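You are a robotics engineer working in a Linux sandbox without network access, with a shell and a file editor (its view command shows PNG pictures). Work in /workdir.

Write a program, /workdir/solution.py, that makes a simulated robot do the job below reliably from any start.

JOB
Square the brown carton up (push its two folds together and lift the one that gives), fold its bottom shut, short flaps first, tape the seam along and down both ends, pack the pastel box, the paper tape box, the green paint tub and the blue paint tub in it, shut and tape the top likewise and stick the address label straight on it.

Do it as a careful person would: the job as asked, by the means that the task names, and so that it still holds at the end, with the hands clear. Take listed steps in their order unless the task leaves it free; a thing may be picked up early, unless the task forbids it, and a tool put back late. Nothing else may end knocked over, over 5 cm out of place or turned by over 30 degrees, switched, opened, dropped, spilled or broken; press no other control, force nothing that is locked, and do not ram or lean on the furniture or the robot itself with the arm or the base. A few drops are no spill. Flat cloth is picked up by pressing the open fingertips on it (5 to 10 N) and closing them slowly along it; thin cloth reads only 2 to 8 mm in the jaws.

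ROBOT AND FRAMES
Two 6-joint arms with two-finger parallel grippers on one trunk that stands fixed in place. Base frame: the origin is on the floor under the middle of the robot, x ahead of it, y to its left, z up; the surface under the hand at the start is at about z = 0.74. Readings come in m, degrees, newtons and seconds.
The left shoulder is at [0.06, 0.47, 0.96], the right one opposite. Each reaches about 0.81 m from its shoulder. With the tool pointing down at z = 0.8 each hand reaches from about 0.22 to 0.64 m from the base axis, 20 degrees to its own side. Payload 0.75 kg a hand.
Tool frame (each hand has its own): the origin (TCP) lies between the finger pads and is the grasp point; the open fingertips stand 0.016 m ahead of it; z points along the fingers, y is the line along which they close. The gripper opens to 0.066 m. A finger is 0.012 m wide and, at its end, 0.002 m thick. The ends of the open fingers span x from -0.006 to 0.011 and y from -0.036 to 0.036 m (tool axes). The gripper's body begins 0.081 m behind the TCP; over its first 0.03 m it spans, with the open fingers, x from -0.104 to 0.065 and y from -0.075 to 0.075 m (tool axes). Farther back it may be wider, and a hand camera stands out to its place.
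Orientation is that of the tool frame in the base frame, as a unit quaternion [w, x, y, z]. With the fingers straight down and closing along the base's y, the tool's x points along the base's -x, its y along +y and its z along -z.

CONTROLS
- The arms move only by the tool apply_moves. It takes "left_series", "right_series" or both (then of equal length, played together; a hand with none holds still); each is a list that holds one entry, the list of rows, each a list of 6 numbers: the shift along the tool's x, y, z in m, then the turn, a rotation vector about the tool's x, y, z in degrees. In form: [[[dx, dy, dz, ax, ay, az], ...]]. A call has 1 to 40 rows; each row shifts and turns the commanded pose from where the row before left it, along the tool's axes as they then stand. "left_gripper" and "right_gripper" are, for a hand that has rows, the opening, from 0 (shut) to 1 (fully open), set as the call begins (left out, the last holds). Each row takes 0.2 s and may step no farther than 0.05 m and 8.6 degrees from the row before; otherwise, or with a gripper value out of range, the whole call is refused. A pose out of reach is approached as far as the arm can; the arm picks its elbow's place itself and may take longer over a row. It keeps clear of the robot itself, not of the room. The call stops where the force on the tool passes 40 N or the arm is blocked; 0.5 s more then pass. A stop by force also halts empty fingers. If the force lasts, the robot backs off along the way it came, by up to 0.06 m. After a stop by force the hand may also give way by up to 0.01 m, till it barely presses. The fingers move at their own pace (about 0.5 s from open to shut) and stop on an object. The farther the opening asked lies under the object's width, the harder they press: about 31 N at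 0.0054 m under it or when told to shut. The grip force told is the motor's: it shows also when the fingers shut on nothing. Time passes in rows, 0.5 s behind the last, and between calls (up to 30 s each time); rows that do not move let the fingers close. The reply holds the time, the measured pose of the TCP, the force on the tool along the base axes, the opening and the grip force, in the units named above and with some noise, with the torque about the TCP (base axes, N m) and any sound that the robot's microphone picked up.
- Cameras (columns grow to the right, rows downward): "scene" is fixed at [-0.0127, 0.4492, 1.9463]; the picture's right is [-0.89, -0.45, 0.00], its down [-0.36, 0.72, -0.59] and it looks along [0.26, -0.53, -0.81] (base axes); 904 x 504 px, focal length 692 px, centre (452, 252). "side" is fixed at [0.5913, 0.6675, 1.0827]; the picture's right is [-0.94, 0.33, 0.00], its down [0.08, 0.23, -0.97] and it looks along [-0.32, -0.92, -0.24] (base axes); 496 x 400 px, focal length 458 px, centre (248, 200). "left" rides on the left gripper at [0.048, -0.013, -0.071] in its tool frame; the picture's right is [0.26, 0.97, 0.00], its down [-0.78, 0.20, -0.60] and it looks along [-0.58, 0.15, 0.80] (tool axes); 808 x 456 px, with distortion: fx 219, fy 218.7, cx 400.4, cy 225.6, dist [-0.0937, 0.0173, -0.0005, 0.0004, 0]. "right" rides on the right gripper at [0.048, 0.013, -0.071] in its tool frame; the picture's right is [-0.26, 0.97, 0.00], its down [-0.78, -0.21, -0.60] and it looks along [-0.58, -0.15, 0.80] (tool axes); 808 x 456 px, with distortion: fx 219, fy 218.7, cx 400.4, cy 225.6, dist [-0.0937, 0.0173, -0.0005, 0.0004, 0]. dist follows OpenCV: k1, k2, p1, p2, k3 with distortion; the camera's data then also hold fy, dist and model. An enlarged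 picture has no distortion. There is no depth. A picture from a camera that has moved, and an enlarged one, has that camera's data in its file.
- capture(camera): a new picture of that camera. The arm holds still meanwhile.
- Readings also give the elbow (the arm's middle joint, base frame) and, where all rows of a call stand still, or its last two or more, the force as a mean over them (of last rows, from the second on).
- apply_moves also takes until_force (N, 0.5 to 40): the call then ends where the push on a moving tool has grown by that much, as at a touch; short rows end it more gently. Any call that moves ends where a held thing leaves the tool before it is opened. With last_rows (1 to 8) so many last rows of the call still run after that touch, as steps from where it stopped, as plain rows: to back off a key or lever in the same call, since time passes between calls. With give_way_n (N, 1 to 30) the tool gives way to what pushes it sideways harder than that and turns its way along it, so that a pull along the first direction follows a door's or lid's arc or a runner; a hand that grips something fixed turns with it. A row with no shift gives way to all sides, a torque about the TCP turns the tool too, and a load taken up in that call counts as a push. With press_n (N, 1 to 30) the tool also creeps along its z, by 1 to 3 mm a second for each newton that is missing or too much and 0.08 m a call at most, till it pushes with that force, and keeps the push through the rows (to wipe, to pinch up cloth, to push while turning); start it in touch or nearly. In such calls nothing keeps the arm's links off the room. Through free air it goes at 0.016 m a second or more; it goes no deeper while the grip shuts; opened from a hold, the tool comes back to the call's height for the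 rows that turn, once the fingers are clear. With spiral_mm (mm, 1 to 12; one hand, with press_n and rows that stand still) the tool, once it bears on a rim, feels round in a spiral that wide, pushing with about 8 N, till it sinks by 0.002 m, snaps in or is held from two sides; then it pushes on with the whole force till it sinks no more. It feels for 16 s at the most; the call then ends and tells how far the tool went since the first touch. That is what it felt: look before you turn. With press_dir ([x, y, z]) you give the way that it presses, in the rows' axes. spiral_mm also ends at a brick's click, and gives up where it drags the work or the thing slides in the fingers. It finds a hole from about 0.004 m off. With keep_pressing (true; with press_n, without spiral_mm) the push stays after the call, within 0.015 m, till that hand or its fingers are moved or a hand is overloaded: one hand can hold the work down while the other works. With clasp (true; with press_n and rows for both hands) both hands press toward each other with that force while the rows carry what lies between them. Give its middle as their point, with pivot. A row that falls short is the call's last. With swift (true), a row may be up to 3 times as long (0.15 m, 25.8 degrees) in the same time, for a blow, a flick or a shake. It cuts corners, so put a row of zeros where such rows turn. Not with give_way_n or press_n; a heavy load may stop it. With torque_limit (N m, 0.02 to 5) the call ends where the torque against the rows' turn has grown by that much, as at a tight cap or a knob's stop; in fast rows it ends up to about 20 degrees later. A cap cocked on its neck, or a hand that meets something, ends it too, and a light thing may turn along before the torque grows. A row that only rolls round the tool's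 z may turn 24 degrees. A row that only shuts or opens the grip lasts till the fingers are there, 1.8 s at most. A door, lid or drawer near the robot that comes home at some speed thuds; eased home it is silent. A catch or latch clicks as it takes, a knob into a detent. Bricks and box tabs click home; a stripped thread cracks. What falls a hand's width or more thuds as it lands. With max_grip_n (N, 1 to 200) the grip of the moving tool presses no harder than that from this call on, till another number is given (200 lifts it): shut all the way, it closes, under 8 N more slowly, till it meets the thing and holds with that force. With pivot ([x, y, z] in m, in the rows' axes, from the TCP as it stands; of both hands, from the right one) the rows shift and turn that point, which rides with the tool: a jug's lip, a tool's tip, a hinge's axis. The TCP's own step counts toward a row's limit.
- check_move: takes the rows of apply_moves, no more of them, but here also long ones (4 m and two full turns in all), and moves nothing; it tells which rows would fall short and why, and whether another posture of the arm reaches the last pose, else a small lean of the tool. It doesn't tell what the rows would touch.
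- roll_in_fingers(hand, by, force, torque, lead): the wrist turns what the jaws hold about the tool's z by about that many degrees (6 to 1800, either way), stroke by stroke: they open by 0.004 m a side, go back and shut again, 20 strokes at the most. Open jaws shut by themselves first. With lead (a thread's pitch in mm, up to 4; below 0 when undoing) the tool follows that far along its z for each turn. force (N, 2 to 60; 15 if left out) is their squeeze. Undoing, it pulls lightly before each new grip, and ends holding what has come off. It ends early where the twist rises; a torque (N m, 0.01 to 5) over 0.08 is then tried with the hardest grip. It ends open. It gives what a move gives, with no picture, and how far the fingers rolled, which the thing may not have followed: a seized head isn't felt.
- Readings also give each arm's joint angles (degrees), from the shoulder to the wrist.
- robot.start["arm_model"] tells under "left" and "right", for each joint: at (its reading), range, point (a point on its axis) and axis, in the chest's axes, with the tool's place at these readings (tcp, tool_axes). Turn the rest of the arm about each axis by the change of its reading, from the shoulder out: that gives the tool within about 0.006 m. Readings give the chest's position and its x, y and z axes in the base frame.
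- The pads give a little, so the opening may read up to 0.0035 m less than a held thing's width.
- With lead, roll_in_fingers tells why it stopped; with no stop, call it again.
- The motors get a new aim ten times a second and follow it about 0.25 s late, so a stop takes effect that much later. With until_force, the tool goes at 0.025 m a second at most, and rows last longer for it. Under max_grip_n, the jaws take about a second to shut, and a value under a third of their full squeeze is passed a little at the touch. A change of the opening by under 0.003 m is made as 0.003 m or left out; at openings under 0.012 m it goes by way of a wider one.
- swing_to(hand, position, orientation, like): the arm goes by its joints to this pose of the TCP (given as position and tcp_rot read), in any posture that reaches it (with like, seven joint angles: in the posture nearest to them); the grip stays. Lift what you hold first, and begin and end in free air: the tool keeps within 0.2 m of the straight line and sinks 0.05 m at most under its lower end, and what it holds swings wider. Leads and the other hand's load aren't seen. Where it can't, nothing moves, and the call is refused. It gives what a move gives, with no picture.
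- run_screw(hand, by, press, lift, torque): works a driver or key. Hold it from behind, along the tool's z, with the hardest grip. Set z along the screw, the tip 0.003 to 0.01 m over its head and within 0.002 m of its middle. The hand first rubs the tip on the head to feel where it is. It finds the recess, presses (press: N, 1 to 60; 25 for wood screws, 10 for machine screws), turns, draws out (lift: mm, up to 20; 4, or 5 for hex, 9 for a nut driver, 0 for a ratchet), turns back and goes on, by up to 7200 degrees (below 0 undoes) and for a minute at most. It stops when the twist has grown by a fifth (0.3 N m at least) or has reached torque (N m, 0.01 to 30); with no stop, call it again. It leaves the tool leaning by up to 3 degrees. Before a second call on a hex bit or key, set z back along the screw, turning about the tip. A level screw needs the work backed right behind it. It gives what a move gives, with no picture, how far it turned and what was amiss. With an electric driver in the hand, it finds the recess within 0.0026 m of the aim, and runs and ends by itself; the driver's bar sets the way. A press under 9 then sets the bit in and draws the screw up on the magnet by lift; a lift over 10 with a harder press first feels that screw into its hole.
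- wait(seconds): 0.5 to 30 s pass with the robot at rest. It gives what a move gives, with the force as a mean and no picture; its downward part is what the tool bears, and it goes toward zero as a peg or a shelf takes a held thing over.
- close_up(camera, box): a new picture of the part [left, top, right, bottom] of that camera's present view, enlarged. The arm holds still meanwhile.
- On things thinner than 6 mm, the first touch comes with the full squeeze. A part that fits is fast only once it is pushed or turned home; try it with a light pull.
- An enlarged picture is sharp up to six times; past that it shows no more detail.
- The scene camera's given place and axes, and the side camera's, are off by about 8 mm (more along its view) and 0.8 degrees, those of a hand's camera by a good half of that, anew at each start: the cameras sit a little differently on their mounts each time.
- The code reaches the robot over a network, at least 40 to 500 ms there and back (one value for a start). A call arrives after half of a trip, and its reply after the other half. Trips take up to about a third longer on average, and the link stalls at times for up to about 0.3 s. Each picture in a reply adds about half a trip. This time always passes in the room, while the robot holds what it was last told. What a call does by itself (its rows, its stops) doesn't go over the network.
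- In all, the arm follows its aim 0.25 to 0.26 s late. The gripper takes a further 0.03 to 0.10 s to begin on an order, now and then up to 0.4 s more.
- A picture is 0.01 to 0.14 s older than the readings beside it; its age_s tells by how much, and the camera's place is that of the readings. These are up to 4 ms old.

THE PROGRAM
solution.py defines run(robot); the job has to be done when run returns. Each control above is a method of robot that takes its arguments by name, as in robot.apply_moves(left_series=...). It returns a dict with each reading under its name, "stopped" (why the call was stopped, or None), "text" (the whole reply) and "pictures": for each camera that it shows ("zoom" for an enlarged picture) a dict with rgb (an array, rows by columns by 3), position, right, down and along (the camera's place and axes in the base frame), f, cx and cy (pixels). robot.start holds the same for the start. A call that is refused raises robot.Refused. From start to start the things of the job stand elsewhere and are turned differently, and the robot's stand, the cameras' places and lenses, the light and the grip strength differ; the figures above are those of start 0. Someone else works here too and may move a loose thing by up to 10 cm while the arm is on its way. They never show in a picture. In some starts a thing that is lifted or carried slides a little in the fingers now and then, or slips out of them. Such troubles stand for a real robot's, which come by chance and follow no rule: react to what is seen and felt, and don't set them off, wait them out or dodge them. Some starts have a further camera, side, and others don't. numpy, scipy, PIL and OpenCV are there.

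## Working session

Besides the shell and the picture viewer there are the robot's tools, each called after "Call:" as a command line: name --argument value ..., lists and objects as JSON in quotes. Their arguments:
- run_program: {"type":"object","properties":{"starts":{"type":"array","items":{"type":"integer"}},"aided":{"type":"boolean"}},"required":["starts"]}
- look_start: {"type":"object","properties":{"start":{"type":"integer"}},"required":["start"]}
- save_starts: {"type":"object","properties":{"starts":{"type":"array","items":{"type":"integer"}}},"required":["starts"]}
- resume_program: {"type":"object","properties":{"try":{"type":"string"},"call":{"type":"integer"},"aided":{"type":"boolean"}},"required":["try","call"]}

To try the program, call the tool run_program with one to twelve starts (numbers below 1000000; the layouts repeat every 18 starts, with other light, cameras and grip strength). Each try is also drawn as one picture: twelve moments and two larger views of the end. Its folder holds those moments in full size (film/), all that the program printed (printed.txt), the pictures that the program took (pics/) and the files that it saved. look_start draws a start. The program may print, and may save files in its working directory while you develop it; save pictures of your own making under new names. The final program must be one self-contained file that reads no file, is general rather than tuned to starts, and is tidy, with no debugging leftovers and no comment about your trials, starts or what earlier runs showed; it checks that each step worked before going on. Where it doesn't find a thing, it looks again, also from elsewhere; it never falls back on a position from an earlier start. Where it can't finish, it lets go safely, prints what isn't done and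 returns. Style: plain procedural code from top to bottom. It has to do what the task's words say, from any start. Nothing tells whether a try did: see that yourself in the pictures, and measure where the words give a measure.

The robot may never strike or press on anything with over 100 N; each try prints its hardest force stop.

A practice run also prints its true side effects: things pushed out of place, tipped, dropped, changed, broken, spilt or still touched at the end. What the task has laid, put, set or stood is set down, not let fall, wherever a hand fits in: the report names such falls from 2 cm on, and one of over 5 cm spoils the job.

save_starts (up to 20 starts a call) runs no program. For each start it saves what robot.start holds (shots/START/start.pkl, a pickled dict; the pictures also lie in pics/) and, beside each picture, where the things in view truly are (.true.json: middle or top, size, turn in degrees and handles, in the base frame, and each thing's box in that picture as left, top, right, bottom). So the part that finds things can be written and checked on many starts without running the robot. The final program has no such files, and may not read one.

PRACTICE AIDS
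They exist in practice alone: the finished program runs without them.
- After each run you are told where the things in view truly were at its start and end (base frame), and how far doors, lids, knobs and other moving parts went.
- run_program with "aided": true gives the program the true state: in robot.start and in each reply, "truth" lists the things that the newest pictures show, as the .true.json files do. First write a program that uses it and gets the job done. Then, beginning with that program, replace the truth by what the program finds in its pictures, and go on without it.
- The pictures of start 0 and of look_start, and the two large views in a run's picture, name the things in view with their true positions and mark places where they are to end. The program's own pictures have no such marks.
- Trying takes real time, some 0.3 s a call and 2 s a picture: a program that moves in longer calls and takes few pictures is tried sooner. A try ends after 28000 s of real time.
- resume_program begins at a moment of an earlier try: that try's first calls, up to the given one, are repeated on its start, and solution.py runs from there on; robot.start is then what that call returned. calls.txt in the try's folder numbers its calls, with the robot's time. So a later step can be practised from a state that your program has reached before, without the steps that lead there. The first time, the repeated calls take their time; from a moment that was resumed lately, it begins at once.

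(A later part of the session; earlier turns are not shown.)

View /workdir/pics/t.png

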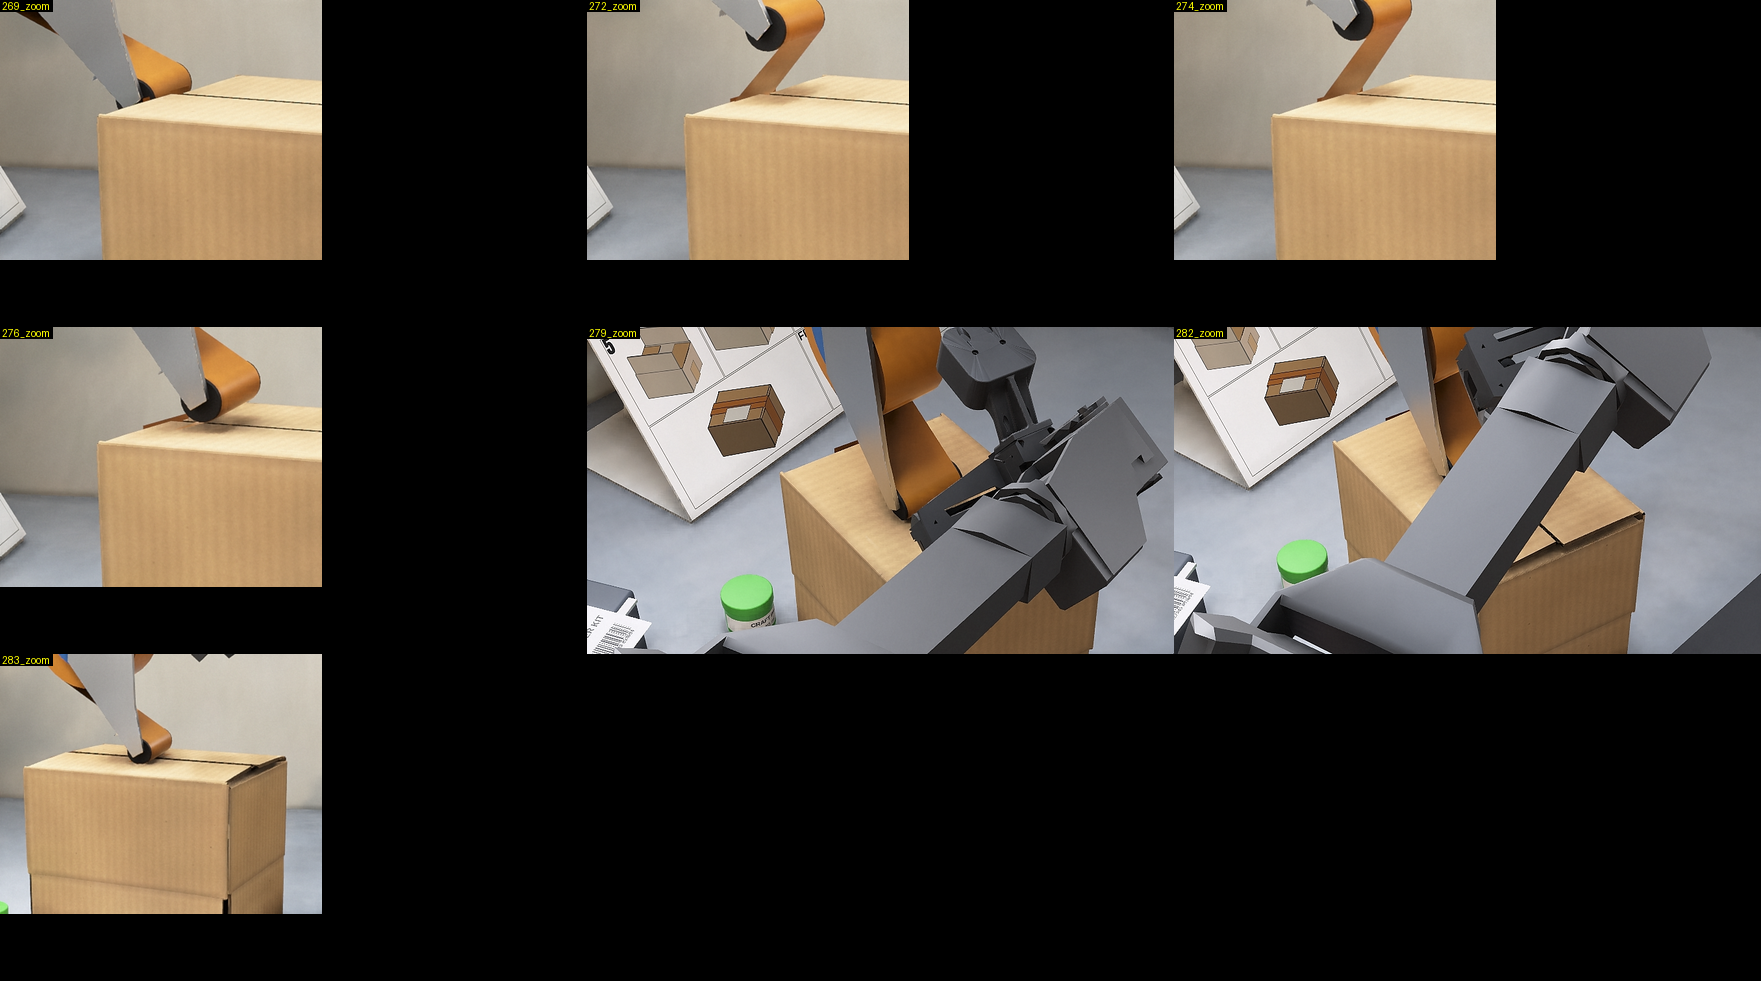

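```bash
cd /workdir; ls; wc dev/*.py; cat dev/lib0.py
```

```text
dev
pics
runs
shots
solution.py
start0
   11    21   546 dev/b.py
   32   106  1934 dev/cal.py
   27    94  1417 dev/calfit.py
   24    99  1368 dev/camerr.py
   19    26   800 dev/e1.py
   14    30   764 dev/e10.py
   26    73  1594 dev/e11.py
   34    99  2142 dev/e12.py
   26    74  1526 dev/e13.py
   25    58  1251 dev/e14.py
   20    51  1058 dev/e15.py
   15    50   970 dev/e16.py
   38    94  1995 dev/e17.py
   23    70  1304 dev/e18.py
   25    72  1511 dev/e19.py
   29    58  1371 dev/e2.py
   16    44   859 dev/e20.py
   20    58  1377 dev/e21.py
   30    82  1872 dev/e22.py
   23    44  1127 dev/e23.py
   23    50  1158 dev/e24.py
   16    35   677 dev/e25.py
   18    45   952 dev/e26.py
   24    38  1140 dev/e3.py
   17    42   845 dev/e4.py
   27    60  1516 dev/e5.py
   34    73  2222 dev/e6.py
   33    73  1834 dev/e7.py
   18    60   889 dev/e8.py
   26    56  1340 dev/e9.py
    3    11    92 dev/kin.py
   21   104  1265 dev/lay.py
  264  1072 13679 dev/lib0.py
   21    62   793 dev/m.py
   22    68  1181 dev/tools.py
 1044  3152 56369 total
import numpy as np, cv2, json, pickle
from scipy.spatial.transform import Rotation as Rot
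HANDS=('left','right')
X,Y,Z=np.eye(3)
S={}
def V(*a): return np.array(a,float)
def rot(axis,deg): return Rot.from_rotvec(np.radians(deg)*np.asarray(axis,float)/np.linalg.norm(axis)).as_matrix()
DOWN=np.array([[-1.,0,0],[0,1,0],[0,0,-1]])
def aim(yaw=0,pitch=0,roll=0):
    """yaw about base z, pitch raises fingers from straight down toward the yaw direction, roll about the fingers"""
    return rot(Z,yaw)@rot(Y,-pitch)@DOWN@rot(Z,roll)
LOG=[]
def print(*a):
    with open('log.txt','a') as f: f.write(' '.join(str(x) for x in a)+'\n')
def note(r):
    S['n']=S.get('n',0)+1
    for h in HANDS:
        if h+'_position' in r:
            w,x,y,z=r[h+'_tcp_rot']
            S['at',h]=(np.array(r[h+'_position']),Rot.from_quat([x,y,z,w]).as_matrix())
            S['f',h]=np.array(r.get(h+'_mean force',r[h+'_wrist_force']))
            S['gap',h]=r[h+'_finger_gap']; S['q',h]=r[h+'_joint angles']
    S['t']=r.get('time_s',S.get('t',0))
    if r.get('truth'): S['truth']={t['name']:t for t in r['truth']}
    return r
def begin(robot):
    S['robot']=robot
    if RESUME:
        import base64,zlib
        S.update(pickle.loads(zlib.decompress(base64.b64decode(RESUME)))); return
    note(robot.start); S['n']=0
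    for c in ('scene','side'):
        if c in robot.start['pictures']: S['cam',c]={k:v for k,v in robot.start['pictures'][c].items() if k!='rgb'}
    for h in HANDS:
        if ('at',h) in S: S['cmd',h]=S['at',h]
def call(name,**k):
    return note(getattr(S['robot'],name)(**k))
def ints(v): return ','.join('%d'%round(x) for x in v)
def show(tag='',hs=HANDS):
    for h in hs:
        if ('at',h) not in S: continue
        p,R=S['at',h]; c,C=S['cmd',h]
        print('%3d %s %s %s e %s F %s g %.1f q %s'%(S['n'],tag,h[0],ints(p*1000),ints((p-c)*1000),ints(S['f',h]),S['gap',h]*1000,ints(np.delete(S['q',h],2))))
def move(left=None,right=None,step=0.04,turn=8.0,grip={},hold=0,quiet=False,**opt):
    """left/right: lists of (p,R) waypoints of equal length (R None keeps)"""
    ways={h:(w if isinstance(w,list) else [w]) for h,w in (('left',left),('right',right)) if w is not None}
    cur={h:S['cmd',h] for h in ways}
    poses={h:[cur[h]] for h in ways}
    for i in range(max(len(w) for w in ways.values())):
        nxt={}
        n=1
        for h,w in ways.items():
            p,R=w[min(i,len(w)-1)]
            p=cur[h][0] if p is None else np.array(p,float); R=cur[h][1] if R is None else R
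            v=Rot.from_matrix(cur[h][1].T@R).as_rotvec()
            nxt[h]=(p,R,v)
            n=max(n,int(np.ceil(np.linalg.norm(p-cur[h][0])/step-1e-6)),int(np.ceil(np.degrees(np.linalg.norm(v))/turn-1e-6)))
        for h in ways:
            p,R,v=nxt[h]
            for k in range(1,n+1):
                poses[h].append((cur[h][0]+(p-cur[h][0])*k/n,cur[h][1]@Rot.from_rotvec(v*k/n).as_matrix()))
            cur[h]=(p,R)
    for h in ways: poses[h]+=[poses[h][-1]]*hold
    N=len(next(iter(poses.values())))-1
    for a in range(0,N,40):
        b=min(a+40,N); args=dict(opt)
        for h in ways:
            rows=[]
            for (p0,R0),(p1,R1) in zip(poses[h][a:b],poses[h][a+1:b+1]):
                rows.append([float(x) for x in np.r_[R0.T@(p1-p0),np.degrees(Rot.from_matrix(R0.T@R1).as_rotvec())]])
            args[h+'_series']=[rows]
            if h in grip: args[h+'_gripper']=float(np.clip(grip[h]/0.066,0,1))
        r=call('apply_moves',**args)
        for h in ways: S['cmd',h]=poses[h][b]
        extra=[l for l in r['text'].split('\n') if not any(s in l for s in ('time_s','_position','_tcp_rot','_wrist_','_gap','_gripper_force','_joint angles','_elbow','chest','joints allow','mean force','stops so far','stopped in row','still pressing'))]
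        if extra or r['stopped']: print('   >>',(r['stopped'] or '')[:90],[e[:200] for e in extra])
        short='out of reach' in r['text']
        if short: r['stopped']='short'
        if r['stopped'] or 'press_n' in opt or 'give_way_n' in opt:
            if not quiet: show('stop',ways)
            if 'now the measured one' in r['text'] and len(ways)<2 and not short:
                o=[h for h in HANDS if h not in ways][0]
                if o+'_position' not in r: call('wait',seconds=0.5)
                S['cmd',o]=S['at',o]
            for h in ways: S['cmd',h]=S['at',h]
            if r['stopped']: return r
    if not quiet: show('',ways)
    return r
def go(h,p=None,R=None,grip=None,**k):
    return move(**{h:[(p,R)]},grip={} if grip is None else {h:grip},**k)
def way(h,pts,grip=None,**k):
    return move(**{h:pts},grip={} if grip is None else {h:grip},**k)
def snap(cam):
    return call('capture',camera=cam)['pictures'][cam]
def project(pic,P):
    d=np.atleast_2d(P)-pic['position']
    x=d@pic['right'];y=d@pic['down'];z=d@pic['along']
    x=x/z;y=y/z
    if 'dist' in pic:
        k1,k2,p1,p2,k3=pic['dist'];r2=x*x+y*y;s=1+k1*r2+k2*r2*r2+k3*r2**3
        x,y=x*s+2*p1*x*y+p2*(r2+2*x*x),y*s+p1*(r2+2*y*y)+2*p2*x*y
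    return np.c_[pic['f']*x+pic['cx'],pic.get('fy',pic['f'])*y+pic['cy']]
def zoom(cam,P,size):
    """close-up of a fixed camera round a base point"""
    c=S['cam',cam]; u,v=project(c,P)[0]; d=np.linalg.norm(np.array(P)-c['position']); s=c['f']*size/d/2
    H,W=int(c['cy']*2),int(c['cx']*2); sx=s*W/H
    box=[int(max(0,u-sx)),int(max(0,v-s)),int(min(W,u+sx)),int(min(H,v+s))]
    return call('close_up',camera=cam,box=box)['pictures']['zoom']
def truth(*keys):
    for n,t in S.get('truth',{}).items():
        if any(k in n for k in keys): print('      T',n,{k:v for k,v in t.items() if k not in('name','box','moves','shut_open','handles')})
np.set_printoptions(suppress=True,linewidth=200)
def hzoom(h,P,size):
    c=snap(h); u,v=project(c,P)[0]; d=np.linalg.norm(np.array(P)-c['position']); s=c['f']*size/d/2
    H,W=456,808; sx=s*W/H
    box=[int(max(0,u-sx)),int(max(0,v-s)),int(min(W,u+sx)),int(min(H,v+s))]
    return call('close_up',camera=h,box=box)['pictures']['zoom']
def settle(h,p,R=None,n=2,tol=0.002):
    """close the loop on the reading"""
    for _ in range(n):
        a,A=S['at',h]; c,C=S['cmd',h]
        if np.linalg.norm(a-p)<tol: break
        go(h,c+(p-a),C if R is None else R@A.T@C,hold=1)
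def gun_R(dyaw,beta):
    """gun axes for pulling toward yaw dyaw with the handle beta above level"""
    d=rot(Z,dyaw)@X; b=np.radians(beta)
    x=-d*np.cos(b)-Z*np.sin(b); y=-d*np.sin(b)+Z*np.cos(b)
    return np.c_[x,y,np.cross(x,y)]
LIM=np.array([[-175,175],[-104,70],[2,178],[-175,175],[-105,126],[-175,175]],float)
def shoulder(h): return V(0.06,0.47 if h=='left' else -0.47,0.96)
def fk(h,q):
    s=-1 if h=='left' else 1
    R=rot(Z,s*q[0]); p=shoulder(h); pts=[p]
    R=R@rot(Y,q[1]); p=p+R@V(0.06,0,0.3); pts.append(p)
    R=R@rot(Y,q[2]-90); p=p+R@V(0.3,0,0); pts.append(p)
    R=R@rot(X,s*q[3])@rot(Y,q[4])@rot(X,s*q[5]); p=p+R@V(0.2,0,0); pts.append(p)
    return p,R@np.array([[0,0,1],[0,1,0],[-1,0,0.]]),pts
def ik(h,p,R,near=None):
    s=-1 if h=='left' else 1
    w=p-0.2*R[:,2]-shoulder(h)
    q0=np.degrees(np.arctan2(w[1],w[0])); r=np.hypot(w[0],w[1]); d=np.hypot(r,w[2]); a=np.hypot(.06,.3); b=0.3
    if d>a+b-1e-4: return None
    el=np.degrees(np.arctan2(w[2],r))+np.degrees(np.arccos((a*a+d*d-b*b)/(2*a*d)))
    q1=np.degrees(np.arctan2(.3,.06))-el
    inner=np.degrees(np.arccos((a*a+b*b-d*d)/(2*a*b)))
    q2=(180-inner)-el-q1+90
    M=(rot(Z,q0)@rot(Y,q1+q2-90)).T@R@np.array([[0,0,1],[0,1,0],[-1,0,0.]]).T
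    import warnings
    with warnings.catch_warnings():
        warnings.simplefilter('ignore'); e=Rot.from_matrix(M).as_euler('XYX',degrees=True)
    wrap=lambda a:(a+180)%360-180
    c=[V(s*q0,q1,q2,s*e[0],e[1],s*e[2]),V(s*q0,q1,q2,wrap(s*e[0]+180),-e[1],wrap(s*e[2]+180))]
    ref=V(0,0,90,0,80,0) if near is None else near
    return min(c,key=lambda q:np.abs(q-ref)[3:].sum())
def okq(q): return q is not None and (q>=LIM[:,0]).all() and (q<=LIM[:,1]).all()

def joints(h):
    return ik(h,*S['cmd',h],near=np.delete(S['q',h],2))
def arc(h,p,R,near=None):
    q0=joints(h); q1=ik(h,p,R,q0 if near is None else near)
    if not okq(q1): print('BAD IK',h,p,q1)
    n=int(np.ceil(np.abs(q1-q0).max()/4))+1
    return [fk(h,q0+(q1-q0)*k/n)[:2] for k in range(1,n+1)]
def swing(h,p,R,near=None,**k):
    return way(h,arc(h,p,R,near),**k)
def gun_truth():
    t=S['truth'].get('blue tape gun')
    if t: print('      gun',t['centre'],'yaw',t['yaw'],'tilt',t['tilt'],t['foot_top_z'])
def look_R(h,eye,target):
    """tool pose whose camera stands at eye and looks at target, fingers below the line of sight"""
    d=target-eye; yaw=np.degrees(np.arctan2(d[1],d[0])); el=np.degrees(np.arctan2(np.hypot(d[0],d[1]),-d[2]))
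    R=aim(yaw,el-10)
    return eye-R@V(.048,-.013 if h=='left' else .013,-.071),R
def pzoom(h,P,size):
    p,R=S['at',h]; s=1 if h=='right' else -1
    c=dict(position=p+R@V(.048,.013*s,-.071),right=R@V(-.26*s,.97,0),down=R@V(-.78,-.21*s,-.6),along=R@V(-.58,-.15*s,.8),f=219.,cx=400.4,cy=225.6,dist=[-0.0937,0.0173,0,0,0])
    u,v=project(c,P)[0]; d=np.linalg.norm(np.array(P)-c['position']); s=c['f']*size/d/2; sx=s*808/456
    return call('close_up',camera=h,box=[int(max(0,u-sx)),int(max(0,v-s)),int(min(808,u+sx)),int(min(456,v+s))])['pictures']['zoom']

def mark(name):
    pickle.dump({k:v for k,v in S.items() if k!='robot'},open('ck_%s.pkl'%name,'wb')); print('MARK',name,S['n'])
def at_tip(P,R,tip): return (P-R@np.array(tip,float),R)
def carton_truth(tag=''):
    T=S['truth']; o=[]
    if 'brown carton' in T: t=T['brown carton']; o.append('front %s yaw %d tilt %s'%(t['centre'],t['yaw'],t['tilt']))
    if 'brown carton inside' in T: t=T['brown carton inside']; o.append('in %s'%(t['top'],))
    for n,t in sorted(T.items()):
        if 'now' in t and 'carton' in n and abs(t['now'])>0.5 and 'back wall' not in n: o.append('%s %.1f'%(''.join(w[0] if w!='bottom' else 'B' for w in n.split()[2:]).replace('Bf','B').replace('tf','T'),t['now']))
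    print('      C',tag,' | '.join(o))
def see(tag='',cams=('scene',)):
    T={}
    for c in cams:
        snap(c); T.update(S['truth'])
    S['truth']=T; carton_truth(tag)
def cs(a): return np.cos(np.radians(a)),np.sin(np.radians(a))
def azim(h,P): return np.degrees(np.arctan2(P[1]-shoulder(h)[1],P[0]-0.06))
def front():
    t=S['truth']['brown carton']; return V(t['centre'][0],t['centre'][1],0.74),t['yaw']
def now(n): return S['truth'].get('brown carton '+n,{}).get('now')
def up(h,dz,**k): return go(h,S['cmd',h][0]+dz*Z,quiet=True,**k)

def jump(h,p,R,near=None):
    q=ik(h,p,R,joints(h) if near is None else near); x,y,z,w=Rot.from_matrix(R).as_quat()
    t0=S.get('t',0)
    r=call('swing_to',hand=h,position=[float(a) for a in p],orientation=[float(w),float(x),float(y),float(z)],like=[float(a) for a in np.insert(q,2,0)])
    S['cmd',h]=(np.array(p,float),R)
    if r['stopped']: print('   >> jump',r['stopped'])
    return r
def touch(h,d,far=0.03,force=5,step=0.002,**k):
    p=S['cmd',h][0]
    r=go(h,p+far*np.asarray(d,float),step=step,until_force=force,quiet=True,**k)
    show('touch '+str(r['stopped'])[:14],[h]); return r

def fine(h,p,R,n=3,tol=0.002,**k):
    """go there, then close the loop on the reading (position and turn)"""
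    go(h,p,R,quiet=True,hold=1,**k)
    for _ in range(n):
        a,A=S['at',h]; c,C=S['cmd',h]
        if np.linalg.norm(a-p)<tol: break
        go(h,c+(p-a),R@A.T@C,hold=1,quiet=True)
    show('fine %s'%ints((S['at',h][0]-p)*1000),[h])
def lw():
    for n in ('left wall','right wall'):
        if now(n) is not None: return now(n)
    return 180-now('back wall')
def pause(t): return call('wait',seconds=t)
def press(h,pts,force,d=-Z,**k):
    """rows under a constant push along base direction d"""
    return way(h,pts,press_n=force,press_dir=[float(a) for a in S['cmd',h][1].T@d],quiet=True,**k)
def carry(shift,turn,n,force=8):
    pr,Rr=S['at','right']; pl,Rl=S['at','left']; mid=(pr+pl)/2; args={}
    for h,R in (('left',Rl),('right',Rr)):
        rows=[]
        for k in range(n):
            rows.append([float(a) for a in np.r_[R.T@shift/n,R.T@turn/n]])
            R=Rot.from_rotvec(np.radians(turn/n)).as_matrix()@R
        args[h+'_series']=[rows]
    r=call('apply_moves',press_n=force,clasp=True,pivot=[float(a) for a in Rr.T@(mid-pr)],**args)
    for h in HANDS: S['cmd',h]=S['at',h]
    show('carry '+str(r['stopped'])); box_truth()
def box():
    """centre of the walls and yaw of the long side (near -90 or 0), from the truth"""
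    T=S['truth']; g=lambda n:V(*T['brown carton'+n]['centre']) if 'brown carton'+n in T else None
    yaw=T['brown carton']['yaw'] if 'brown carton' in T else S['boxyaw']; S['boxyaw']=yaw
    l,r,f,b=g(' left wall'),g(' right wall'),g(''),g(' back wall')
    if l is not None and r is not None:
        return (l+r)/2,np.degrees(np.arctan2((r-l)[1],(r-l)[0]))
    if f is not None and b is not None: return (f+b)/2,yaw
    return None,yaw
def box_truth(tag=''):
    c,yaw=box(); T=S['truth']; o=[]
    for e,m in (('bottom','B'),('top','T')):
        o.append(m+' '+' '.join('%s%s'%(s[0],'?' if now(s+' '+e+' flap') is None else '%d'%round(now(s+' '+e+' flap'))) for s in ('left','right','front','back')))
    try: w='%.1f'%lw()
    except Exception: w='?'
    print('      B',tag,'?' if c is None else ints(c*1000),'yaw %.0f'%yaw,'tilt',T.get('brown carton',{}).get('tilt'),'lw',w,'|',' | '.join(o))
GAM=37
ROLLER=V(0.1415,-0.051,0.0); GRIP=V(-0.055,-0.015,0.0)
def tool_for(roller,G):
    return roller+G@(GRIP-ROLLER), G@aim(0,GAM)
def roller_true(c,yaw):
    """rough true roller place in box axes from the hand's reading"""
    p,R=S['at','right']; G=R@aim(0,GAM).T; P=p-G@(GRIP-ROLLER)
    return rot(Z,-yaw)@(P-c)
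```

```bash
cd /workdir; cat dev/b.py dev/last.sh dev/m.py; for e in e23 e24 e25 e26; do echo "#### $e"; cat dev/$e.py; done
```

```text
#!/usr/bin/env python3
"""b.py exp [run ck]: builds solution.py"""
import sys,pickle,base64,zlib,glob
res=None
if len(sys.argv)>2:
    run=glob.glob('/workdir/runs/%s_*'%sys.argv[2].zfill(3))[0]
    raw=open(run+'/ck_%s.pkl'%sys.argv[3],'rb').read(); res=base64.b64encode(zlib.compress(raw)).decode()
    print('resume try',run.split('/')[-1],'call',pickle.loads(raw)['n'])
src='RESUME=%r\n'%res+open('/workdir/dev/lib0.py').read()+open('/workdir/dev/%s.py'%sys.argv[1]).read()
compile(src,'s','exec')
open('/workdir/solution.py','w').write(src)
#!/bin/bash
ls -d /workdir/runs/* | sort -V | tail -${1:-1} | head -1
#!/usr/bin/env python3
"""m.py out cols scale file... : montage"""
import sys
from PIL import Image, ImageDraw
out,cols,sc=sys.argv[1],int(sys.argv[2]),float(sys.argv[3])
fs=sys.argv[4:]
ims=[]
for f in fs:
    crop=None
    if '@' in f:
        f,c=f.split('@'); crop=[int(v) for v in c.split(',')]
    im=Image.open(f).convert('RGB')
    if crop: im=im.crop(crop)
    im=im.resize((int(im.width*sc),int(im.height*sc)),Image.LANCZOS)
    d=ImageDraw.Draw(im); t=f.split('/')[-1][:-4]; d.rectangle([0,0,6*len(t)+4,11],fill='black'); d.text((2,0),t,fill='yellow')
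    ims.append(im)
w=max(i.width for i in ims);h=max(i.height for i in ims)
rows=(len(ims)+cols-1)//cols
M=Image.new('RGB',(w*cols,h*rows))
for k,i in enumerate(ims): M.paste(i,((k%cols)*w,(k//cols)*h))
M.save(out); print(M.size)
#### e23
GAM=37
ROLLER=V(0.1415,-0.051,0.0); GRIP=V(-0.055,-0.015,0.0)
def tool_for(roller,G):
    return roller+G@(GRIP-ROLLER), G@aim(0,GAM)
def run(robot):
    begin(robot)
    up('left',-0.02,step=0.005,hold=1); box_truth('lower')
    press('left',[(None,None)],10,hold=12,keep_pressing=True); show('pressed',['left']); box_truth('pressed')
    G=rot(Z,4); c=V(.437,-.494,.769)
    p,R=c+G@GRIP-0.004*Z,G@aim(0,25)
    go('right',V(0.3,-0.35,1.05),quiet=True,grip=0.05)
    swing('right',p-0.12*R[:,2]+0.05*Z,R,quiet=True)
    fine('right',p-0.04*R[:,2],R); fine('right',p,R,step=0.02)
    go('right',grip=0,hold=4)
    go('right',p+0.2*Z,G@aim(0,0),step=0.02); snap('scene'); gun_truth(); box_truth()
    mark('a')
    c,yaw=box(); u=rot(Z,yaw)@X
    P=c+0.115*u+0.0*Z
    for be in (110,100,90,60,45,20):
        print(be,ik('right',*tool_for(P+0.02*u,gun_R(yaw+180,be))),ik('right',*tool_for(c-0.115*u,gun_R(yaw+180,be))))
    swing('right',*tool_for(P+0.04*u-0.12*Y+0.05*Z,gun_R(yaw+180,100)))
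    fine('right',*tool_for(P+0.025*u,gun_R(yaw+180,100))); snap('scene'); gun_truth(); box_truth(); zoom('side',P,0.25)
    mark('b')
#### e24
def run(robot):
    begin(robot)
    T=(0.002,0,0.016)
    up('left',0.13,step=0.01,hold=1); box_truth('off'); show()
    S['cmd','left']=S['at','left']
    c,yaw=box(); u=rot(Z,yaw)@X; v=np.cross(Z,u)
    R=aim(yaw,40); H=c-0.06*u+0.055*Z
    way('left',[at_tip(H+0.11*Z,R,T)],quiet=True,grip=0.066); fine('left',*at_tip(H+0.075*Z,R,T)); box_truth('over')
    go('left',*at_tip(H,R,T),step=0.006,hold=1); box_truth('down')
    press('left',[(None,None)],12,hold=12,keep_pressing=True); show('pressed',['left']); box_truth('pressed'); snap('scene')
    mark('a')
    c,yaw=box(); u=rot(Z,yaw)@X; v=np.cross(Z,u)
    G=gun_R(yaw+180,97)
    fine('right',*tool_for(c+0.13*u,G)); gun_truth(); zoom('side',c+0.11*u,0.15)
    mark('b')
    for k in range(4):
        go('right',S['cmd','right'][0]-0.01*u,step=0.004,hold=2); gun_truth(); box_truth()
    zoom('side',c+0.11*u,0.15)
    mark('c')
    go('right',S['cmd','right'][0]+0.04*Z,step=0.004,hold=2); gun_truth(); box_truth()
    zoom('side',c+0.11*u,0.15); zoom('scene',c+0.11*u,0.2)
    mark('d')
    go('right',S['cmd','right'][0]+0.04*u,step=0.005); zoom('side',c+0.11*u,0.15); gun_truth(); box_truth()
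#### e25
def run(robot):
    begin(robot)
    c,yaw=box(); u=rot(Z,yaw)@X; v=np.cross(Z,u)
    pause(10); box_truth()
    G=gun_R(yaw+180,102)
    fine('right',*tool_for(c+0.135*u+0.014*v+0.005*Z,G)); gun_truth()
    mark('a')
    for k in range(12):
        r=go('right',S['cmd','right'][0]-0.006*u,step=0.003,hold=2); gun_truth()
        if 'heard: rip' in r['text']: break
    box_truth(); zoom('scene',c+0.11*u,0.2); zoom('side',c+0.11*u,0.2)
    mark('b')
    r=go('right',S['cmd','right'][0]+0.02*Z,step=0.004,hold=2); gun_truth()
    r=go('right',S['cmd','right'][0]+0.02*Z,step=0.004,hold=2); gun_truth()
    zoom('side',c+0.11*u,0.15); zoom('scene',c+0.11*u,0.2)
    mark('c')
#### e26
def run(robot):
    begin(robot)
    c,yaw=box(); u=rot(Z,yaw)@X; v=np.cross(Z,u)
    def st(tag):
        print('   ',tag,'roller',ints(roller_true(c,yaw)*1000)); gun_truth()
    def step(du,dz,**k):
        go('right',S['cmd','right'][0]+du*u+dz*Z,step=0.004,**k); st('')
    st('start')
    step(0,0.02); step(0,0.015); zoom('side',c+0.11*u+0.03*Z,0.15)
    step(0.008,0.008); step(0.005,0.006);  zoom('side',c+0.11*u+0.03*Z,0.15); step(0,0.006); zoom('side',c+0.11*u+0.03*Z,0.15)
    mark('a')
    p,R=S['cmd','right']; G=R@aim(0,GAM).T; P=p-G@(GRIP-ROLLER)
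    go('right',*tool_for(P-0.015*u-0.015*Z,gun_R(yaw+180,85)),step=0.004,turn=2); st('turned'); zoom('side',c+0.11*u+0.03*Z,0.15)
    step(-0.03,-0.01); step(-0.03,0); zoom('scene',c+0.05*u+0.05*Z,0.25); box_truth()
    mark('b')
    up('left',0.12,step=0.01); box_truth('holder off'); show(); zoom('scene',c+0.05*Z,0.25); zoom('side',c+0.03*Z,0.25)
    pause(5); box_truth()
    mark('c')
```

```bash
cd /workdir; d=$(dev/last.sh); echo $d; cat $d/log.txt | cut -c1-200; ls $d $d/pics; cat $d/calls.txt | tail -3
```

```text
/workdir/runs/047_start7
    start roller 80,8,19
      gun [0.523, -0.15, 1.015] yaw -129.0 tilt 87 [0.858, 1.172]
   >>  ['heard: rip']
215  r 506,-136,1086 e 8,-2,-27 F 1,-2,-13 g 23.6 q 22,23,69,50,69,119
     roller 80,9,39
      gun [0.523, -0.149, 1.035] yaw -127.0 tilt 87 [0.878, 1.192]
216  r 506,-136,1103 e 8,-1,-25 F 2,-3,-11 g 23.6 q 22,22,66,50,71,121
     roller 80,10,56
      gun [0.522, -0.148, 1.052] yaw -126.0 tilt 86 [0.895, 1.209]
218  r 502,-131,1127 e -4,5,-9 F -16,-7,-12 g 21.7 q 22,22,62,50,74,126
     roller 70,17,82
      gun [0.507, -0.141, 1.072] yaw 178.0 tilt 88 [0.909, 1.236]
219  r 504,-131,1139 e -6,6,-4 F -21,-7,-15 g 21.7 q 22,23,58,49,75,127
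     roller 73,18,93
      gun [0.51, -0.141, 1.084] yaw 177.0 tilt 89 [0.92, 1.247]
221  r 504,-132,1144 e -6,6,-4 F -22,-8,-15 g 21.7 q 22,24,57,49,76,128
     roller 74,18,99
      gun [0.51, -0.141, 1.09] yaw 177.0 tilt 89 [0.926, 1.253]
MARK a 222
223  r 437,-107,1130 e 0,8,-19 F 17,9,2 g 21.7 q 33,8,81,38,56,120
    turned roller 60,18,70
      gun [0.459, -0.122, 1.078] yaw -55.0 tilt 85 [0.917, 1.238]
225  r 407,-100,1124 e -1,9,-15 F 15,9,3 g 21.7 q 36,3,88,38,51,121
     roller 31,20,64
      gun [0.43, -0.115, 1.072] yaw -51.0 tilt 85 [0.911, 1.233]
226  r 378,-94,1124 e -1,8,-15 F 14,8,4 g 21.7 q 40,-1,92,35,48,124
     roller 2,19,64
      gun [0.401, -0.109, 1.072] yaw -52.0 tilt 85 [0.911, 1.233]
      B  355,-117,861 yaw -12 tilt 90 lw 87.2 | B l101 r99 f90 b91 | T l0 r? f? b?
MARK b 227
   >>  ['heard: snap, rip']
      B holder off 355,-116,861 yaw -13 tilt 90 lw 87.2 | B l101 r99 f87 b89 | T l0 r? f? b?
228  l 288,-108,1032 e 0,-2,-32 F -5,25,-8 g 65.7 q 80,47,31,-38,83,66
228  r 377,-94,1127 e -2,8,-13 F 10,8,3 g 21.7 q 40,-1,93,35,48,124
      B  355,-116,861 yaw -13 tilt 90 lw 87.2 | B l101 r99 f87 b89 | T l0 r? f? b?
MARK c 231
/workdir/runs/047_start7:
calls.txt
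ck_a.pkl
ck_b.pkl
ck_c.pkl
film
film.png
log.txt
pics
printed.txt
solution.py

/workdir/runs/047_start7/pics:
266_zoom.json
266_zoom.png
269_zoom.json
269_zoom.png
272_zoom.json
272_zoom.png
274_zoom.json
274_zoom.png
276_zoom.json
276_zoom.png
279_zoom.json
279_zoom.png
282_zoom.json
282_zoom.png
283_zoom.json
283_zoom.png
229 523.5 s close_up
230 523.6 s close_up
231 529.2 s wait
```

View /workdir/start0/pics/000_scene.png

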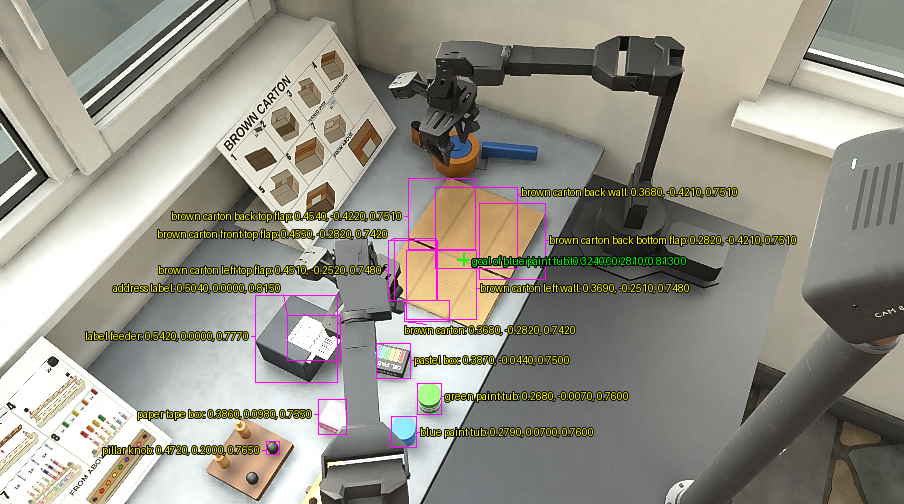

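```bash
cd /workdir; d=runs/047_start7/pics; python3 dev/m.py pics/a.png 4 0.5 $d/266_zoom.png $d/269_zoom.png $d/272_zoom.png $d/274_zoom.png $d/276_zoom.png $d/279_zoom.png $d/282_zoom.png $d/283_zoom.png; cat runs/047_start7/printed.txt | tail -20
```

```text
(1808, 504)
```

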